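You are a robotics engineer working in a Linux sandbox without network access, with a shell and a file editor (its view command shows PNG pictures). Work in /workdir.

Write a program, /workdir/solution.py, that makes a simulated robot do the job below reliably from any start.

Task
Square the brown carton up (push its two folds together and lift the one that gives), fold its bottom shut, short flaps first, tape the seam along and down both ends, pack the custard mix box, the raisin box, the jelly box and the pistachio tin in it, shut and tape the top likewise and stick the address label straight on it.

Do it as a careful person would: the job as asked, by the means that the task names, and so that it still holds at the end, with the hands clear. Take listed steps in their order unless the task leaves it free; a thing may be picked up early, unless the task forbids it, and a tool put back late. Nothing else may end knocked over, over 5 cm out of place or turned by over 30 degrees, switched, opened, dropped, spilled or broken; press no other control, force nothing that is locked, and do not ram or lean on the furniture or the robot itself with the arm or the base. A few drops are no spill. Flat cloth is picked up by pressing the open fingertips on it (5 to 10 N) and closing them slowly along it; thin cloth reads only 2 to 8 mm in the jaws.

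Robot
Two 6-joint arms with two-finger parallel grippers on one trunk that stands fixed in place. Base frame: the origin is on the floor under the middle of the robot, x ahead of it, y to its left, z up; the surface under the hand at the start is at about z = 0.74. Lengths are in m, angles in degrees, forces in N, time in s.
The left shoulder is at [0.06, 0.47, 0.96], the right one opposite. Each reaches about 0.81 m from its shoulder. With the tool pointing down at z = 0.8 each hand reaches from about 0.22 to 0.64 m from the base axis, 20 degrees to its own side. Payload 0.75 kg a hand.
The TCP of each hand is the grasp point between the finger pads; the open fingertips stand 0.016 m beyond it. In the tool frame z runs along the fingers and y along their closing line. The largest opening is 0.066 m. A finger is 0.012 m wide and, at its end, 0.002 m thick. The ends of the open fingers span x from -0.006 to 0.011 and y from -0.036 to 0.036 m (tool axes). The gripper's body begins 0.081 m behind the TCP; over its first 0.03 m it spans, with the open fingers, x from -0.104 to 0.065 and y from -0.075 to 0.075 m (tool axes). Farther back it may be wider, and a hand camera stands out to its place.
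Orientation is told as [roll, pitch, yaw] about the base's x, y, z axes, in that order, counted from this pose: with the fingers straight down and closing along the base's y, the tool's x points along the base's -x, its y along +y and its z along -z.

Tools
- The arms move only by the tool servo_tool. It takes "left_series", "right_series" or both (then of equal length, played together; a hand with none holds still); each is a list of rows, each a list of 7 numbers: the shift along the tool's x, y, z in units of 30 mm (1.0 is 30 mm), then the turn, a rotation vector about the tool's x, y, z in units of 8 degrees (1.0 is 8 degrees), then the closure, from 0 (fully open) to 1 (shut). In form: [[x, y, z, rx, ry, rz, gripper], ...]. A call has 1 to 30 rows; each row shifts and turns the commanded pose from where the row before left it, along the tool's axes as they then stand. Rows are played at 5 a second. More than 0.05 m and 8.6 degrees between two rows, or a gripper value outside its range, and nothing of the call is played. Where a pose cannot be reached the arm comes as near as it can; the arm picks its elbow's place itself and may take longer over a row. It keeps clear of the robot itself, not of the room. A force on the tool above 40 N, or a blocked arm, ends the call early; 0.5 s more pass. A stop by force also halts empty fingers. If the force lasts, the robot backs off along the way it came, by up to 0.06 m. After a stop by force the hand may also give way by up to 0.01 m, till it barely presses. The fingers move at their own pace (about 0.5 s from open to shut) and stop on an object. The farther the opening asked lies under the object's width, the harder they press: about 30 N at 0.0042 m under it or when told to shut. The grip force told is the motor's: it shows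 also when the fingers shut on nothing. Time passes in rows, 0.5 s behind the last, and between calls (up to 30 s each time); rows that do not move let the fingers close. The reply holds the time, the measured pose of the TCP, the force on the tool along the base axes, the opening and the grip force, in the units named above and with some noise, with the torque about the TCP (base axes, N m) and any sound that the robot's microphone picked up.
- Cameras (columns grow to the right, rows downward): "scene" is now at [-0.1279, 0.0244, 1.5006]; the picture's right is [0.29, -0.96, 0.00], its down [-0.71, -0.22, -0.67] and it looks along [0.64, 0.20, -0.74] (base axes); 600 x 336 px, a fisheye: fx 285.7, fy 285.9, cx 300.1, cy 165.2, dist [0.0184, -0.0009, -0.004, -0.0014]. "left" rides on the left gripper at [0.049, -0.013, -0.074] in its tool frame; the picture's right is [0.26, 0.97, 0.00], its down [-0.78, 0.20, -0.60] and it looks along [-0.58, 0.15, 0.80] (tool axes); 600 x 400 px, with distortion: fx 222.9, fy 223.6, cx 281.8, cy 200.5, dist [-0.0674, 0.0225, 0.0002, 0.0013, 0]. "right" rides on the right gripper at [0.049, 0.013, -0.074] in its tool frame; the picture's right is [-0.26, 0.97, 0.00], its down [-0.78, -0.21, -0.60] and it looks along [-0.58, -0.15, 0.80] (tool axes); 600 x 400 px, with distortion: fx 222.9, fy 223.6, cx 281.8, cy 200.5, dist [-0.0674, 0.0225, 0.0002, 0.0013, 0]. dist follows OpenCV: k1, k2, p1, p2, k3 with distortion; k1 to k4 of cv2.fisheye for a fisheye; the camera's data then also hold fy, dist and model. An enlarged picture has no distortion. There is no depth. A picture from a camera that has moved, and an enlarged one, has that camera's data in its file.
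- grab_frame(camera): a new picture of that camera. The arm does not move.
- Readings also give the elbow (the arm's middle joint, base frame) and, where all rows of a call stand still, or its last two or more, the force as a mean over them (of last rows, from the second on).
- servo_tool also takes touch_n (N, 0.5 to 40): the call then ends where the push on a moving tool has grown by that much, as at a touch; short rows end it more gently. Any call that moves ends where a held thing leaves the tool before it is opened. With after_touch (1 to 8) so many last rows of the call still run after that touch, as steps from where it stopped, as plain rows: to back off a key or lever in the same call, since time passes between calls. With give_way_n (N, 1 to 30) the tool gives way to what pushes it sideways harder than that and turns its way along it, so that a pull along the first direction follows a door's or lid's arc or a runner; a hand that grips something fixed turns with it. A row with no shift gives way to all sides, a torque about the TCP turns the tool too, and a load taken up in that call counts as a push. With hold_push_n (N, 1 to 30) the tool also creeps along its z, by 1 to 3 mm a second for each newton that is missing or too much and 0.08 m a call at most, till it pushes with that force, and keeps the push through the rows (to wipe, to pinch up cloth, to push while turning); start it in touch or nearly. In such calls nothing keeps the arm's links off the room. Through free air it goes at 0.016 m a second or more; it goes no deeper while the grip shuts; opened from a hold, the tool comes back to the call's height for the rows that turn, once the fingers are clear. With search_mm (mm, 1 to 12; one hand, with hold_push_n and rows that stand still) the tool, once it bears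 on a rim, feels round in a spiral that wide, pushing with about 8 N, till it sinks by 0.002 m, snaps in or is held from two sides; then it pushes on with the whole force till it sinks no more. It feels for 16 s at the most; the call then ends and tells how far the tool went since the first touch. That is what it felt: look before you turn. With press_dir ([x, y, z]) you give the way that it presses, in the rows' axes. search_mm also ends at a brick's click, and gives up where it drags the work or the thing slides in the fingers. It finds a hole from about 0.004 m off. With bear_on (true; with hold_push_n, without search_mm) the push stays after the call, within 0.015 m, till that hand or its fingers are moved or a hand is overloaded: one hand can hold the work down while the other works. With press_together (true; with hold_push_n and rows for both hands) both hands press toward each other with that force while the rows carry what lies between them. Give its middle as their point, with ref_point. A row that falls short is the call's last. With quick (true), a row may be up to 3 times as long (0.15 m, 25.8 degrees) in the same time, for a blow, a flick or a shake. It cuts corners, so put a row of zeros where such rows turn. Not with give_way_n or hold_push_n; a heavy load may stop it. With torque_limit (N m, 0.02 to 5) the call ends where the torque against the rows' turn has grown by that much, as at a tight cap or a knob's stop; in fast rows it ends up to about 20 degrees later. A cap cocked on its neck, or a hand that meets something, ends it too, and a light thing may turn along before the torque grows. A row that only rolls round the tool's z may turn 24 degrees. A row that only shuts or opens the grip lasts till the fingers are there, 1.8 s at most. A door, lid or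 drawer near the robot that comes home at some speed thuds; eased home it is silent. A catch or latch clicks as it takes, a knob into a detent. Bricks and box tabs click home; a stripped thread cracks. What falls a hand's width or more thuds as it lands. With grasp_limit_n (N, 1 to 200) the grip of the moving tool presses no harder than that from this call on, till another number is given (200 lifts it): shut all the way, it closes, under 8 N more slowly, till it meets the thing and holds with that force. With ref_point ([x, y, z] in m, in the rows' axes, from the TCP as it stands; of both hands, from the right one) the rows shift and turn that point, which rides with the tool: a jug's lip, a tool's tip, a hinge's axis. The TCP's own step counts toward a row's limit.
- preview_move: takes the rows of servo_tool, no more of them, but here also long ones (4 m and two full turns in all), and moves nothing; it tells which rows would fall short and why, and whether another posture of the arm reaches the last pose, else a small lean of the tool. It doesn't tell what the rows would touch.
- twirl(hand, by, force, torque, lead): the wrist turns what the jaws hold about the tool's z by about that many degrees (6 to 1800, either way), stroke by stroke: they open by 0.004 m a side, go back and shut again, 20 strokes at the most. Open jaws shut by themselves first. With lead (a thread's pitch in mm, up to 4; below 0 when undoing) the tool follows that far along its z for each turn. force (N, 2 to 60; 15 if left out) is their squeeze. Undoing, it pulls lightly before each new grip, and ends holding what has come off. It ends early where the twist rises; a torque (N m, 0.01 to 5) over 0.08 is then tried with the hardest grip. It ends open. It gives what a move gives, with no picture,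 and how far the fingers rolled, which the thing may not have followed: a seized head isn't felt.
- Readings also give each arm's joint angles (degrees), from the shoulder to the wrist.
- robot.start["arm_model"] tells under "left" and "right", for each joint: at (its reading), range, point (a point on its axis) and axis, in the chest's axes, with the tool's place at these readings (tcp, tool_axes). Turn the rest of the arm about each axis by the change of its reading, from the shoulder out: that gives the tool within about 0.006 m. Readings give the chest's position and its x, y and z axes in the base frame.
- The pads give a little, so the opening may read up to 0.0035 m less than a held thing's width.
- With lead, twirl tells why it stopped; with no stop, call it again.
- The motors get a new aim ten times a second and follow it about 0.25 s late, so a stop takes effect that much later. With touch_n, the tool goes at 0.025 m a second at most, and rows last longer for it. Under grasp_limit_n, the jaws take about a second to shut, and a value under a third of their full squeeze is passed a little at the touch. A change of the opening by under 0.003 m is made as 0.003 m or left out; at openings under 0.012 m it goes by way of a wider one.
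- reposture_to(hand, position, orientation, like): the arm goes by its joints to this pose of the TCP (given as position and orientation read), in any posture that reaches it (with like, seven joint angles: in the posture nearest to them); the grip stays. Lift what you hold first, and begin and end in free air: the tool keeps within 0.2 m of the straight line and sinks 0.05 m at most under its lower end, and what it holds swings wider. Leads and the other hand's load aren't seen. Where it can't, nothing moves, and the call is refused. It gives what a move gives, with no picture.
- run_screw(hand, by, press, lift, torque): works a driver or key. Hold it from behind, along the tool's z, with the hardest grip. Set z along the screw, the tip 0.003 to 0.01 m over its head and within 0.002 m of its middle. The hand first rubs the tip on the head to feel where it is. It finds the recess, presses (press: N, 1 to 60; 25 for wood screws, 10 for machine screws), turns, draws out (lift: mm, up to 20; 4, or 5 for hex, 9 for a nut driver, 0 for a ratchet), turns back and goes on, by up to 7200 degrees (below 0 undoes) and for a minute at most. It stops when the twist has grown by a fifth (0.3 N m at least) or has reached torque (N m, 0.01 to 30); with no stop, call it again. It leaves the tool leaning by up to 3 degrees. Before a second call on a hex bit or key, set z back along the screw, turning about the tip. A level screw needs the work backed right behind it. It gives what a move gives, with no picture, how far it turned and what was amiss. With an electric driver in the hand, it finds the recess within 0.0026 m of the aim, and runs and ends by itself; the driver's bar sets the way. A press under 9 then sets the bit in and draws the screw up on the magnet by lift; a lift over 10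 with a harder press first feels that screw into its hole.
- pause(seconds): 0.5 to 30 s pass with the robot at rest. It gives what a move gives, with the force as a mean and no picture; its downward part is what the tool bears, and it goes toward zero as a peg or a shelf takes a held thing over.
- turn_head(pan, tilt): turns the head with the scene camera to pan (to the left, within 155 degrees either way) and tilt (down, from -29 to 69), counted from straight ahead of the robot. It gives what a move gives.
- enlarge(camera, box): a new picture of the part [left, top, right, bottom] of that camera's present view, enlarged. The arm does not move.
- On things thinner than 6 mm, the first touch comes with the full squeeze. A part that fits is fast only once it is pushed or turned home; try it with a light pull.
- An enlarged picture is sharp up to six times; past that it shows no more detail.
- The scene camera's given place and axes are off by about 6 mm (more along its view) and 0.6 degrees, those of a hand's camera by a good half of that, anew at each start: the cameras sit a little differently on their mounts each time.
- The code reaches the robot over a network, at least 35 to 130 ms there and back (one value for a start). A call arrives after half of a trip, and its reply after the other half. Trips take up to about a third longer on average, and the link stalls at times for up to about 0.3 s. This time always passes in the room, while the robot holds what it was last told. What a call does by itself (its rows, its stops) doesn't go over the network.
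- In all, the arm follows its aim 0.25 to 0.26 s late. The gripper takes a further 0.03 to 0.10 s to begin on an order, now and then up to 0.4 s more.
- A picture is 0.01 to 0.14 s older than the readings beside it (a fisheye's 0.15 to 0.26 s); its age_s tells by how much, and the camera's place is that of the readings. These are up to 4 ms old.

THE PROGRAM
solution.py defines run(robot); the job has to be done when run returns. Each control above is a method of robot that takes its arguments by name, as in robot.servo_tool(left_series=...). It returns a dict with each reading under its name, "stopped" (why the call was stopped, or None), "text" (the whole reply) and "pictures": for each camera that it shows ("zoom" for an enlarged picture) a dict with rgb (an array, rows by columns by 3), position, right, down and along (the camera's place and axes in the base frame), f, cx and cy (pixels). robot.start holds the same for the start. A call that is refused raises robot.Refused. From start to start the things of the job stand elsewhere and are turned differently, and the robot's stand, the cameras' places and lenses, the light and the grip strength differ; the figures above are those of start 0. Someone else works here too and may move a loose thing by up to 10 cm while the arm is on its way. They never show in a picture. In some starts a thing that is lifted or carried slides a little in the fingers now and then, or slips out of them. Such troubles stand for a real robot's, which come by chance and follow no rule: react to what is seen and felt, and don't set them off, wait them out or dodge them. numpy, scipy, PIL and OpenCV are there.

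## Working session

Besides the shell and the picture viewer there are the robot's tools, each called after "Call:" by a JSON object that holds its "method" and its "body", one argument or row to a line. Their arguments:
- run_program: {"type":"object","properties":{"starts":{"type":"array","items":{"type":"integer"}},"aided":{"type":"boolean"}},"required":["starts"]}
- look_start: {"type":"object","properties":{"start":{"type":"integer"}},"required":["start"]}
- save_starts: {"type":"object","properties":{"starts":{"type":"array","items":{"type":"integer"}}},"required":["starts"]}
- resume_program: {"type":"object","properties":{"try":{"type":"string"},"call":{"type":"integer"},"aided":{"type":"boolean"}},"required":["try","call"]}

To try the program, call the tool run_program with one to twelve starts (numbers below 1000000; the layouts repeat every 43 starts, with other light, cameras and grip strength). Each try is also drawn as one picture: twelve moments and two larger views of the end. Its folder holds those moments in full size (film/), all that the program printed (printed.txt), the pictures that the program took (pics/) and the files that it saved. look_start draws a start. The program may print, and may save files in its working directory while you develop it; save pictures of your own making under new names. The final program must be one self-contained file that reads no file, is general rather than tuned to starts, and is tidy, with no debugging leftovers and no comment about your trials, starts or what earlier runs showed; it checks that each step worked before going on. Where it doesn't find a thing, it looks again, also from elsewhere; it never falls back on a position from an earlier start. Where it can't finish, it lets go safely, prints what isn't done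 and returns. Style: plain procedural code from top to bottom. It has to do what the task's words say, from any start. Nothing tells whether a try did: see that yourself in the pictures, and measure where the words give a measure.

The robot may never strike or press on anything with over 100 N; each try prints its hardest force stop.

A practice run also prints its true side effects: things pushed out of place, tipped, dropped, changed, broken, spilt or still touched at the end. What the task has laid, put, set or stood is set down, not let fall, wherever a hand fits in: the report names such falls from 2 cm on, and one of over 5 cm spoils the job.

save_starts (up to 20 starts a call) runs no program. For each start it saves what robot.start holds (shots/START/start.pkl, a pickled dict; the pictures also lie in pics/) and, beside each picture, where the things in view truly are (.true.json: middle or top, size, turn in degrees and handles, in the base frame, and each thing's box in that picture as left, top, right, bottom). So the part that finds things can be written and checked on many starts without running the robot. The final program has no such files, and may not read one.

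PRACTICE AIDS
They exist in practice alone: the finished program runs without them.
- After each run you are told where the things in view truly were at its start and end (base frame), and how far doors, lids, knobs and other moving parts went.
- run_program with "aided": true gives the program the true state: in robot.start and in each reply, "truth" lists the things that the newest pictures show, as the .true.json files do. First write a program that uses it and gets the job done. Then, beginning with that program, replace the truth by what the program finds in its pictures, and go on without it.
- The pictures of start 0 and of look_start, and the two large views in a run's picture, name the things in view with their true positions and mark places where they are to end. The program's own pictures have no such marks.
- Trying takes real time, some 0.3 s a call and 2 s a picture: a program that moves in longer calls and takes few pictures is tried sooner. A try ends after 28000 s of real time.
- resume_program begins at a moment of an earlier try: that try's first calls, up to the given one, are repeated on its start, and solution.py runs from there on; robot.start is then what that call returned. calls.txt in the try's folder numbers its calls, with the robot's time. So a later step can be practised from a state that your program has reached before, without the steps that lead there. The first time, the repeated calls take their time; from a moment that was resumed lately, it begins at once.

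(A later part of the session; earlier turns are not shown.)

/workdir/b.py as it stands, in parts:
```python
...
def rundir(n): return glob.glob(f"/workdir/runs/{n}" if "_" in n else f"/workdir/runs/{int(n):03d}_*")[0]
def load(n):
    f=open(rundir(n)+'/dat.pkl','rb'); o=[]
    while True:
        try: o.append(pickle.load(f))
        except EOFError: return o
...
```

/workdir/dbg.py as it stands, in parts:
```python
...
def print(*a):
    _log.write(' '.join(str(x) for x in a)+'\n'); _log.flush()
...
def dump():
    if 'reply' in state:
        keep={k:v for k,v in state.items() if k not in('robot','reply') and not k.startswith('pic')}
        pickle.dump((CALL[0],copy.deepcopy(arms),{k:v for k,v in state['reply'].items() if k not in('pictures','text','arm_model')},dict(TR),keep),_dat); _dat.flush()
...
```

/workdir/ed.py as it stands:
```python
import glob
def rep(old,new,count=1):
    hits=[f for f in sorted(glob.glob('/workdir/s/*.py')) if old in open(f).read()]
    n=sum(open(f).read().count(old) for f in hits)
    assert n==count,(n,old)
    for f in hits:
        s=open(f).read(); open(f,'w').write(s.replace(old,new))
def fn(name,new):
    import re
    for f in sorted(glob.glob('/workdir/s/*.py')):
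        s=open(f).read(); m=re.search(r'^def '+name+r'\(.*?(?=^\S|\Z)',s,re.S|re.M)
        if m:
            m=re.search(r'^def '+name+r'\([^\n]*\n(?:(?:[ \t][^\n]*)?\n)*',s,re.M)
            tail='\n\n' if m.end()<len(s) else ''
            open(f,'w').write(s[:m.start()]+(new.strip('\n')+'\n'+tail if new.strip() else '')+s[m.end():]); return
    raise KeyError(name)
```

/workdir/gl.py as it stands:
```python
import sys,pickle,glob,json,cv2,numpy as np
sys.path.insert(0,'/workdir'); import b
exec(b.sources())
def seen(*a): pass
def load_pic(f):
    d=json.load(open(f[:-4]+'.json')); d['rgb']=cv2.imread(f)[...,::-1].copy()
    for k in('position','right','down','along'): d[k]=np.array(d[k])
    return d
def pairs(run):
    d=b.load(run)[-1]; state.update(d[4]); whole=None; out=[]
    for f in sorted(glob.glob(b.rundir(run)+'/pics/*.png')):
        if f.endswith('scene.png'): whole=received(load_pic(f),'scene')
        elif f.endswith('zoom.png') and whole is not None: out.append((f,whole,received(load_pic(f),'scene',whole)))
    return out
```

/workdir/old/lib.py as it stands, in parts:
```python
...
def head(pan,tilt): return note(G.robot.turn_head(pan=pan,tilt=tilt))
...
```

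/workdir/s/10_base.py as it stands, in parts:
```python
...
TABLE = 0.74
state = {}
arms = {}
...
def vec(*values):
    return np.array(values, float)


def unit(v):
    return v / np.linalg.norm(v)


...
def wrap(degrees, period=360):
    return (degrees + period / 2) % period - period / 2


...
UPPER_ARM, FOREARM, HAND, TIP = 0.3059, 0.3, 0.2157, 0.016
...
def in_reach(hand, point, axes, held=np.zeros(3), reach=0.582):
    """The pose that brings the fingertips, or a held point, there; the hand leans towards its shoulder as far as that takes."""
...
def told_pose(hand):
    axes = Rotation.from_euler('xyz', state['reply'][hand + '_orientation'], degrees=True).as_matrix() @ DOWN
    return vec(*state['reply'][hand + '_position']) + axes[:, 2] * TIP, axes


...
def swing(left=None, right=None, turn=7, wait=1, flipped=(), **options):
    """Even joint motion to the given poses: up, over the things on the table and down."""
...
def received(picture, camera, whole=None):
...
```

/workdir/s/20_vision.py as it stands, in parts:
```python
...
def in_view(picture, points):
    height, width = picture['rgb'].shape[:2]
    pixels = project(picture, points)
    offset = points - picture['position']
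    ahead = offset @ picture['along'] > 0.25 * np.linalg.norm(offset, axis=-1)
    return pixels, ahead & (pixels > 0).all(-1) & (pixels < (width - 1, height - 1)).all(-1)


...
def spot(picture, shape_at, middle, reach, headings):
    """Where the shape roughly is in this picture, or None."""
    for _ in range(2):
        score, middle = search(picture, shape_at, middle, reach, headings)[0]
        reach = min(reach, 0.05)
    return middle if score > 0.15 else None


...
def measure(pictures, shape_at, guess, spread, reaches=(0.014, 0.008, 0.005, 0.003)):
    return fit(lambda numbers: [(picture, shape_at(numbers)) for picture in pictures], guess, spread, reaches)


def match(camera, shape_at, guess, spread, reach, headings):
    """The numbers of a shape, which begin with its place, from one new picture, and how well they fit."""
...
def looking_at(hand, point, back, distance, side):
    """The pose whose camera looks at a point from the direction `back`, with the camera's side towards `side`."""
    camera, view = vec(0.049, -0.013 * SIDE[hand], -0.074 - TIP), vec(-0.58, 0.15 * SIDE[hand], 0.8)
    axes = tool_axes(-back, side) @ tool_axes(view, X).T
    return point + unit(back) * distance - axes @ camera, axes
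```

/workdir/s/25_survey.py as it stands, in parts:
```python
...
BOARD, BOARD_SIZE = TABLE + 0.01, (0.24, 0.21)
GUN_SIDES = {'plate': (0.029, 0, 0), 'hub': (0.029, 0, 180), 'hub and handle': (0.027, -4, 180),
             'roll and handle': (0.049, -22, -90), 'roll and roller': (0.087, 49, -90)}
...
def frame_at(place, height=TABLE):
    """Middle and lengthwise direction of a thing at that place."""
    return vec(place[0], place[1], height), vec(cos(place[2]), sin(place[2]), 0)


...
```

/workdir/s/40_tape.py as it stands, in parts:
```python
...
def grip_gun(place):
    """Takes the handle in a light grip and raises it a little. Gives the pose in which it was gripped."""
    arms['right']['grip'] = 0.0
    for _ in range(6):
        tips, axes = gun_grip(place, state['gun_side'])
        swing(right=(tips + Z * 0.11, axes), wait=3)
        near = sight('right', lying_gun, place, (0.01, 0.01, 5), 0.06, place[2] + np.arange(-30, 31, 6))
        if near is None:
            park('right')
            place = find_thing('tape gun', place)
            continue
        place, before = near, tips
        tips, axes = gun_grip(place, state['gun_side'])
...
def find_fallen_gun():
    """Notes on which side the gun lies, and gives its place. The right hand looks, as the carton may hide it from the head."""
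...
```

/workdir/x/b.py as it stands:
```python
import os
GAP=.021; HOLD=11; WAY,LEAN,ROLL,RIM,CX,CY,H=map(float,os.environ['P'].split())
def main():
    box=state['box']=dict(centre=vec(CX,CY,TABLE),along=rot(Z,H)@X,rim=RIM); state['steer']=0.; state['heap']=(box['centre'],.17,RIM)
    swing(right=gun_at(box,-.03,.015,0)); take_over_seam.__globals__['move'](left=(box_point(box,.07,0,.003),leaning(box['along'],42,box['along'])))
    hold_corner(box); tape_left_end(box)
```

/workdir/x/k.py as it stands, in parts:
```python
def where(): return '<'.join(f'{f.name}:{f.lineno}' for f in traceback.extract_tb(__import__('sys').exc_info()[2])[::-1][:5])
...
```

View /workdir/v/m.png

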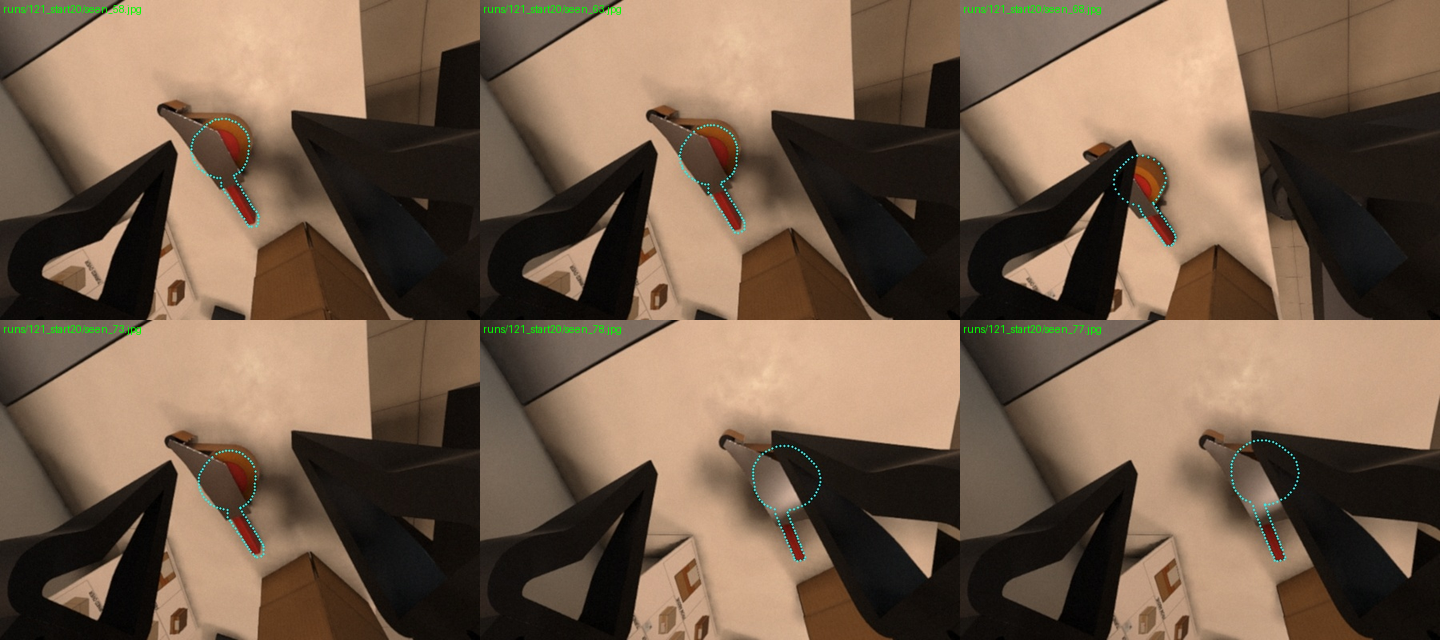

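```bash
cd /workdir && cat > gf.py <<'EOF'
import sys,glob,re
from gl import *
def right_pics(run):
    dat=b.load(run); out=[]; last=None
    cams=[]
    for d in dat:
        state['reply']=d[2]; p,R=told_pose('right'); cams.append(p+R@vec(0.049,0.013,-0.074-TIP))
    cams=np.array(cams)
    files=sorted(glob.glob(b.rundir(run)+'/pics/*_right.png'),key=lambda f:int(f.split('/')[-1].split('_')[0]))
    prev=-9; start=0; streak=0
    for f in files:
        n=int(f.split('/')[-1].split('_')[0]); streak=streak+1 if n==prev+1 else 0; prev=n
        if streak!=4: continue
        p=load_pic(f); e=np.linalg.norm(cams[start:]-p['position'],axis=1)
        ok=np.where(e<0.006)[0]
        if not len(ok): continue
        k=start+ok[0]; start=k+4; d=dat[min(k+4,len(dat)-1)]
        state.update(d[4]); arms.update(d[1]); state['reply']=d[2]
        t=d[3].get('red tape gun')
        if t: out.append((f,d[0],received(p,'right'),t))
    return out
if __name__=='__main__':
    allp=[]
    for r in sorted(glob.glob('runs/121_*')+glob.glob('runs/120_*')):
        r=r.split('/')[1]
        try: ps=right_pics(r)
        except Exception as e: print(r,e); continue
        print(r,len(ps),[(c,t['tilt'],round(t['yaw'])) for f,c,p,t in ps][::2])
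        allp+=[(r,c,{k:v for k,v in p.items()},t) for f,c,p,t in ps]
    pickle.dump(allp,open('/tmp/fallen.pkl','wb'))
EOF
python3 gf.py | cut -c1-330
```

```text
120_start1 0 []
120_start10 0 []
120_start12 0 []
120_start13 0 []
120_start15 0 []
120_start17 0 []
120_start20 0 []
120_start3 0 []
120_start4 0 []
120_start6 0 []
120_start7 0 []
120_start9 0 []
121_start1 23 [(139, 175, -107), (151, 176, -107), (163, 174, -108), (181, 176, -108), (191, 176, -108), (219, 176, -108), (231, 176, -108), (286, 90, 131), (298, 90, 131), (316, 176, 76), (371, 0, 20), (390, 0, 20)]
121_start10 15 [(149, 176, -85), (169, 176, -75), (189, 176, -74), (244, 90, 126), (262, 176, 66), (348, 0, 148), (372, 0, 158), (390, 0, 170)]
121_start12 25 [(150, 176, 38), (179, 176, 37), (197, 176, 33), (251, 176, -124), (270, 176, -121), (324, 0, 151), (343, 0, 152), (361, 0, 152), (420, 176, -171), (430, 175, -172), (444, 176, -173), (463, 176, -170), (482, 176, -171)]
121_start13 20 [(146, 90, 133), (170, 176, 74), (188, 176, 71), (240, 90, 151), (259, 176, 154), (278, 176, -174), (290, 176, -174), (346, 0, -22), (409, 176, -153), (428, 176, -152)]
121_start17 17 [(147, 174, 16), (167, 176, 10), (185, 175, 2), (241, 90, 123), (260, 176, 82), (317, 0, -7), (350, 0, 173), (368, 0, 174), (387, 0, -174)]
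121_start20 22 [(147, 90, -1), (172, 0, -19), (191, 0, -19), (224, 176, -100), (242, 176, -79), (254, 176, -79), (266, 176, -79), (278, 176, -79), (307, 176, -79), (319, 176, -79), (331, 176, -79)]
121_start6 30 [(131, 176, 6), (151, 176, 0), (170, 176, -8), (182, 176, -8), (242, 90, 6), (260, 0, -13), (272, 0, -13), (339, 176, -93), (359, 176, -93), (371, 176, -93), (383, 176, -93), (401, 176, -93), (430, 176, -93), (442, 176, -93), (454, 176, -93)]
121_start9 29 [(148, 0, -58), (166, 0, -58), (218, 90, 99), (230, 90, 99), (248, 90, 99), (277, 90, 99), (289, 90, 99), (307, 0, 131), (325, 0, 133), (377, 0, -30), (396, 0, -30), (448, 90, -93), (466, 0, -114), (492, 0, -114), (510, 0, -114)]
```

```bash
cd /workdir && cat > gf2.py <<'EOF'
import sys
from gl import *
allp=pickle.load(open('/tmp/fallen.pkl','rb'))
base=lying_gun
def cut(c):
    def lg(place):
        sh=base(place)
        if 'hub' in state['gun_side']:
            m,a=frame_at(place); y=np.cross(a,Z); col,reel=sh[0]
            sh[0]=(col,reel+y*np.maximum(c-(reel-m)@y,0)[:,None])
        return sh
    return lg
def m1(p,shape_at,guess,reach):
    place=spot(p,shape_at,guess,reach,range(0,360,10))
    if place is None: return guess,0
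    n,s,c=measure([p],shape_at,place,(0.01,0.01,5))
    return n,s*(c>10)
if __name__=='__main__':
    V={'base':base,'c0':cut(0.0),'c15':cut(0.015),'c25':cut(0.025)}
    part=int(sys.argv[1])
    for i,(r,c,p,t) in enumerate(allp):
        if i%4!=part or t['tilt']<150: continue
        tc=vec(*t['centre']); px,ok=in_view(p,tc[None])
        line=f"{i} {r} {c} t={t['tilt']} y={t['yaw']:.0f} px={px[0].round()}"
        for k,f in V.items():
            res=[]
            for side in ('hub','hub and handle'):
                state['gun_side']=side; res.append(m1(p,f,vec(tc[0]+.02,tc[1]-.02,0),0.12))
            n,s=max(res,key=lambda x:x[1])
            line+=f" | {k} {s:.2f} e={np.linalg.norm(n[:2]-tc[:2])*1000:.0f},{wrap(n[2]-t['yaw']):.0f}"
        print(line,flush=True)
EOF
(python3 gf2.py 0 > /tmp/o0.txt &  python3 gf2.py 1 > /tmp/o1.txt; wait); sort -n /tmp/o0.txt /tmp/o1.txt | cut -c1-200
```

```text
0 121_start1 139 t=175 y=-107 px=[245. 256.] | base 0.53 e=10,-1 | c0 0.56 e=10,-1 | c15 0.55 e=10,-0 | c25 0.51 e=11,-1
1 121_start1 145 t=174 y=-107 px=[291. 209.] | base 0.41 e=16,0 | c0 0.48 e=16,0 | c15 0.52 e=11,-0 | c25 0.57 e=10,-0
4 121_start1 163 t=174 y=-108 px=[321. 277.] | base 0.57 e=13,-0 | c0 0.56 e=13,-0 | c15 0.59 e=13,-0 | c25 0.62 e=13,-0
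5 121_start1 169 t=176 y=-108 px=[292. 207.] | base 0.44 e=17,-0 | c0 0.53 e=16,-0 | c15 0.55 e=18,0 | c25 0.58 e=12,-1
8 121_start1 191 t=176 y=-108 px=[296. 215.] | base 0.48 e=13,-0 | c0 0.48 e=13,-0 | c15 0.46 e=13,-0 | c25 0.50 e=12,-0
9 121_start1 213 t=176 y=-108 px=[304. 145.] | base 0.40 e=8,-0 | c0 0.41 e=8,-0 | c15 0.47 e=8,-0 | c25 0.54 e=9,-0
12 121_start1 231 t=176 y=-108 px=[291. 212.] | base 0.42 e=9,-0 | c0 0.45 e=9,-0 | c15 0.44 e=10,-0 | c25 0.48 e=10,-0
17 121_start1 310 t=176 y=76 px=[325. 219.] | base 0.56 e=11,-1 | c0 0.55 e=11,-1 | c15 0.58 e=11,-1 | c25 0.59 e=10,-1
24 121_start10 155 t=176 y=-85 px=[289. 216.] | base 0.59 e=6,-0 | c0 0.61 e=6,-0 | c15 0.60 e=6,-0 | c25 0.59 e=6,-0
25 121_start10 169 t=176 y=-75 px=[271. 208.] | base 0.55 e=6,-0 | c0 0.58 e=6,-0 | c15 0.56 e=6,-0 | c25 0.54 e=6,-0
28 121_start10 195 t=176 y=-74 px=[287. 213.] | base 0.52 e=5,-0 | c0 0.52 e=4,-0 | c15 0.52 e=5,-0 | c25 0.54 e=5,-0
32 121_start10 268 t=176 y=66 px=[289. 213.] | base 0.68 e=4,0 | c0 0.66 e=4,-0 | c15 0.66 e=4,-0 | c25 0.67 e=4,0
40 121_start12 179 t=176 y=37 px=[398. 257.] | base 0.00 e=59,-116 | c0 0.33 e=20,25 | c15 0.48 e=10,8 | c25 0.56 e=7,-1
41 121_start12 185 t=176 y=37 px=[332. 231.] | base 0.47 e=10,2 | c0 0.51 e=10,2 | c15 0.56 e=10,2 | c25 0.54 e=9,0
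44 121_start12 251 t=176 y=-124 px=[248. 262.] | base 0.56 e=11,-1 | c0 0.55 e=11,-1 | c15 0.53 e=11,-1 | c25 0.57 e=12,-1
45 121_start12 257 t=176 y=-124 px=[294. 214.] | base 0.57 e=8,-1 | c0 0.57 e=8,-1 | c15 0.59 e=8,-1 | c25 0.64 e=9,-1
56 121_start12 430 t=175 y=-172 px=[158. 246.] | base 0.00 e=28,172 | c0 0.00 e=28,172 | c15 0.00 e=28,172 | c25 0.00 e=28,172
57 121_start12 438 t=175 y=-172 px=[277. 220.] | base 0.49 e=10,-4 | c0 0.44 e=10,-4 | c15 0.46 e=10,-4 | c25 0.47 e=11,-4
60 121_start12 463 t=176 y=-170 px=[294. 214.] | base 0.58 e=8,-1 | c0 0.48 e=8,-1 | c15 0.56 e=8,-1 | c25 0.47 e=8,-1
61 121_start12 476 t=176 y=-171 px=[325. 167.] | base 0.55 e=8,-1 | c0 0.59 e=8,-1 | c15 0.64 e=8,-1 | c25 0.64 e=7,-1
65 121_start13 170 t=176 y=74 px=[292. 213.] | base 0.69 e=2,0 | c0 0.64 e=2,0 | c15 0.66 e=2,0 | c25 0.67 e=2,0
72 121_start13 272 t=176 y=-174 px=[324. 197.] | base 0.45 e=1,0 | c0 0.43 e=1,0 | c15 0.43 e=1,0 | c25 0.44 e=1,0
73 121_start13 278 t=176 y=-174 px=[290. 212.] | base 0.45 e=1,1 | c0 0.44 e=0,-1 | c15 0.47 e=1,0 | c25 0.47 e=2,1
80 121_start13 415 t=176 y=-153 px=[248. 230.] | base 0.49 e=2,-1 | c0 0.45 e=2,-1 | c15 0.49 e=2,-1 | c25 0.50 e=2,-0
81 121_start13 428 t=176 y=-152 px=[288. 178.] | base 0.54 e=1,-1 | c0 0.53 e=1,-1 | c15 0.55 e=1,-1 | c25 0.61 e=1,-1
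84 121_start17 153 t=176 y=15 px=[294. 212.] | base 0.58 e=2,-1 | c0 0.57 e=1,-1 | c15 0.60 e=1,-0 | c25 0.66 e=1,-0
85 121_start17 167 t=176 y=10 px=[312. 234.] | base 0.56 e=1,2 | c0 0.59 e=1,2 | c15 0.64 e=1,2 | c25 0.62 e=1,2
88 121_start17 191 t=174 y=2 px=[296. 212.] | base 0.53 e=0,-0 | c0 0.56 e=0,-0 | c15 0.60 e=1,2 | c25 0.61 e=1,-0
92 121_start17 266 t=176 y=82 px=[290. 212.] | base 0.68 e=1,-1 | c0 0.64 e=1,-1 | c15 0.66 e=0,-1 | c25 0.69 e=0,-1
105 121_start20 218 t=176 y=-100 px=[245. 267.] | base 0.63 e=15,-1 | c0 0.62 e=15,-1 | c15 0.63 e=15,-1 | c25 0.56 e=15,-1
108 121_start20 242 t=176 y=-79 px=[288. 216.] | base 0.42 e=7,1 | c0 0.44 e=7,1 | c15 0.45 e=7,1 | c25 0.46 e=9,3
109 121_start20 248 t=176 y=-79 px=[228. 250.] | base 0.78 e=14,-2 | c0 0.46 e=20,-6 | c15 0.72 e=15,-1 | c25 0.68 e=14,-1
112 121_start20 266 t=176 y=-79 px=[289. 223.] | base 0.39 e=8,4 | c0 0.42 e=7,2 | c15 0.39 e=7,2 | c25 0.45 e=9,4
113 121_start20 272 t=176 y=-79 px=[278. 130.] | base 0.38 e=17,-2 | c0 0.39 e=17,-2 | c15 0.40 e=16,-2 | c25 0.46 e=15,-1
116 121_start20 307 t=176 y=-79 px=[230. 250.] | base 0.80 e=15,-2 | c0 0.49 e=16,3 | c15 0.70 e=15,-1 | c25 0.68 e=15,-1
117 121_start20 313 t=176 y=-79 px=[283. 224.] | base 0.38 e=9,4 | c0 0.41 e=7,1 | c15 0.46 e=15,-2 | c25 0.46 e=14,-2
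120 121_start20 331 t=176 y=-79 px=[276. 130.] | base 0.37 e=19,-1 | c0 0.40 e=19,-1 | c15 0.41 e=15,-1 | c25 0.45 e=15,-1
121 121_start20 337 t=176 y=-79 px=[243.  98.] | base 0.42 e=16,-2 | c0 0.42 e=16,-2 | c15 0.45 e=16,-1 | c25 0.53 e=15,-1
124 121_start6 151 t=176 y=0 px=[311. 239.] | base 0.52 e=1,-0 | c0 0.56 e=1,-0 | c15 0.58 e=2,2 | c25 0.59 e=3,3
125 121_start6 157 t=174 y=0 px=[293. 218.] | base 0.41 e=4,2 | c0 0.43 e=4,2 | c15 0.48 e=4,2 | c25 0.43 e=11,2
128 121_start6 182 t=176 y=-8 px=[225. 236.] | base 0.76 e=2,0 | c0 0.78 e=2,0 | c15 0.82 e=2,-0 | c25 0.81 e=1,1
136 121_start6 339 t=176 y=-93 px=[263. 275.] | base 0.49 e=2,-2 | c0 0.54 e=2,-1 | c15 0.55 e=2,-1 | c25 0.47 e=2,-1
137 121_start6 345 t=176 y=-94 px=[292. 215.] | base 0.51 e=2,-1 | c0 0.54 e=2,-1 | c15 0.51 e=2,-1 | c25 0.53 e=2,-1
140 121_start6 371 t=176 y=-93 px=[228. 244.] | base 0.72 e=3,-1 | c0 0.66 e=3,-1 | c15 0.63 e=3,-0 | c25 0.58 e=3,-0
141 121_start6 377 t=176 y=-93 px=[288. 217.] | base 0.40 e=9,1 | c0 0.47 e=3,-2 | c15 0.39 e=10,1 | c25 0.44 e=11,2
144 121_start6 401 t=176 y=-93 px=[282.  97.] | base 0.34 e=4,-0 | c0 0.36 e=4,-0 | c15 0.36 e=4,1 | c25 0.39 e=3,-0
145 121_start6 418 t=176 y=-93 px=[276. 204.] | base 0.47 e=5,1 | c0 0.48 e=5,1 | c15 0.49 e=6,2 | c25 0.52 e=7,2
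148 121_start6 442 t=176 y=-93 px=[375. 218.] | base 0.48 e=3,-0 | c0 0.41 e=4,-1 | c15 0.46 e=4,-1 | c25 0.51 e=4,-1
149 121_start6 448 t=176 y=-93 px=[289. 216.] | base 0.33 e=4,-1 | c0 0.47 e=3,-2 | c15 0.40 e=10,3 | c25 0.47 e=11,1
```

```bash
cd /workdir && cat > /tmp/e.py <<'EOF'
from ed import *
fn('find_fallen_gun','''def find_fallen_gun():
    """Notes on which side the gun lies, and gives its place. The right hand looks, as the carton may hide it from the head."""
    def seen_on(side, near, reach):
        state['gun_side'] = side
        return *match('right', lying_gun, near, (0.01, 0.01, 5), reach, range(0, 360, 10)), side

    arms['right']['grip'], sightings = 0.0, []
    for place in vec(0.48, -0.5, 0), vec(0.36, -0.56, 0), vec(0.62, -0.56, 0), vec(0.52, -0.38, 0):
        for reach in (0.24, 0.07):
            view = looking_at('right', vec(place[0], place[1] - 0.03, TABLE + 0.04), unit(Z * 3 - X - Y), 0.34, -Y)
            swing(right=in_reach('right', *view), wait=3)
            sightings.append(max((seen_on(side, place, reach) for side in GUN_SIDES), key=lambda found: found[1]))
            place, share, state['gun_side'] = sightings[-1]
        if share > 0.45:
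            return place
    place, share, state['gun_side'] = max(sightings, key=lambda found: found[1])
    if share < 0.4:
        raise RuntimeError('the tape gun is not to be seen')
    return place
''')
EOF
PYTHONPATH=.:$PYTHONPATH python3 /tmp/e.py && cat x/a.py x/k.py tail.py && ./b.py k,a
```

```text
def main(): stages()
def where(): return '<'.join(f'{f.name}:{f.lineno}' for f in traceback.extract_tb(__import__('sys').exc_info()[2])[::-1][:5])
def inbox(n):
    t=TR[n]; c,u,a=truebox(); o=vec(*t['centre'])-c; return f"IN {n[:4]} uvz={ints(vec(o@u,o@a,o[2])*1000)} yaw={wrap(t['yaw']-heading(u),180):.0f} tilt={t.get('tilt')}"
def lab():
    t=TR['address label']; c,u,a=truebox(); o=vec(*t['centre'])-c
    return f"LAB uvz={ints(vec(o@u,o@a,o[2])*1000)} yaw={wrap(t['yaw']-heading(u),90):.0f} tilt={t.get('tilt')} z={t['foot_top_z']} c={ints(c[:2]*1000)}"
def stages(a=0,b=99):
    for i,s in list(enumerate(STEPS))[a:b]:
        print(f'== {i} {s[0]} [{CALL[0]}] t={state["reply"]["time_s"]}')
        if not achieve(*s): print('GAVE UP'); return
    print(f'== END [{CALL[0]}] t={state["reply"]["time_s"]}'); state['keep']=True

def run(robot):
    robot=Spy(robot)
    try:
        wake_up(robot); restore(); main()
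    except Exception: print(traceback.format_exc()[-800:])
    dump()
    if not state.get('keep'): robot.r.turn_head(pan=150,tilt=-20)
```

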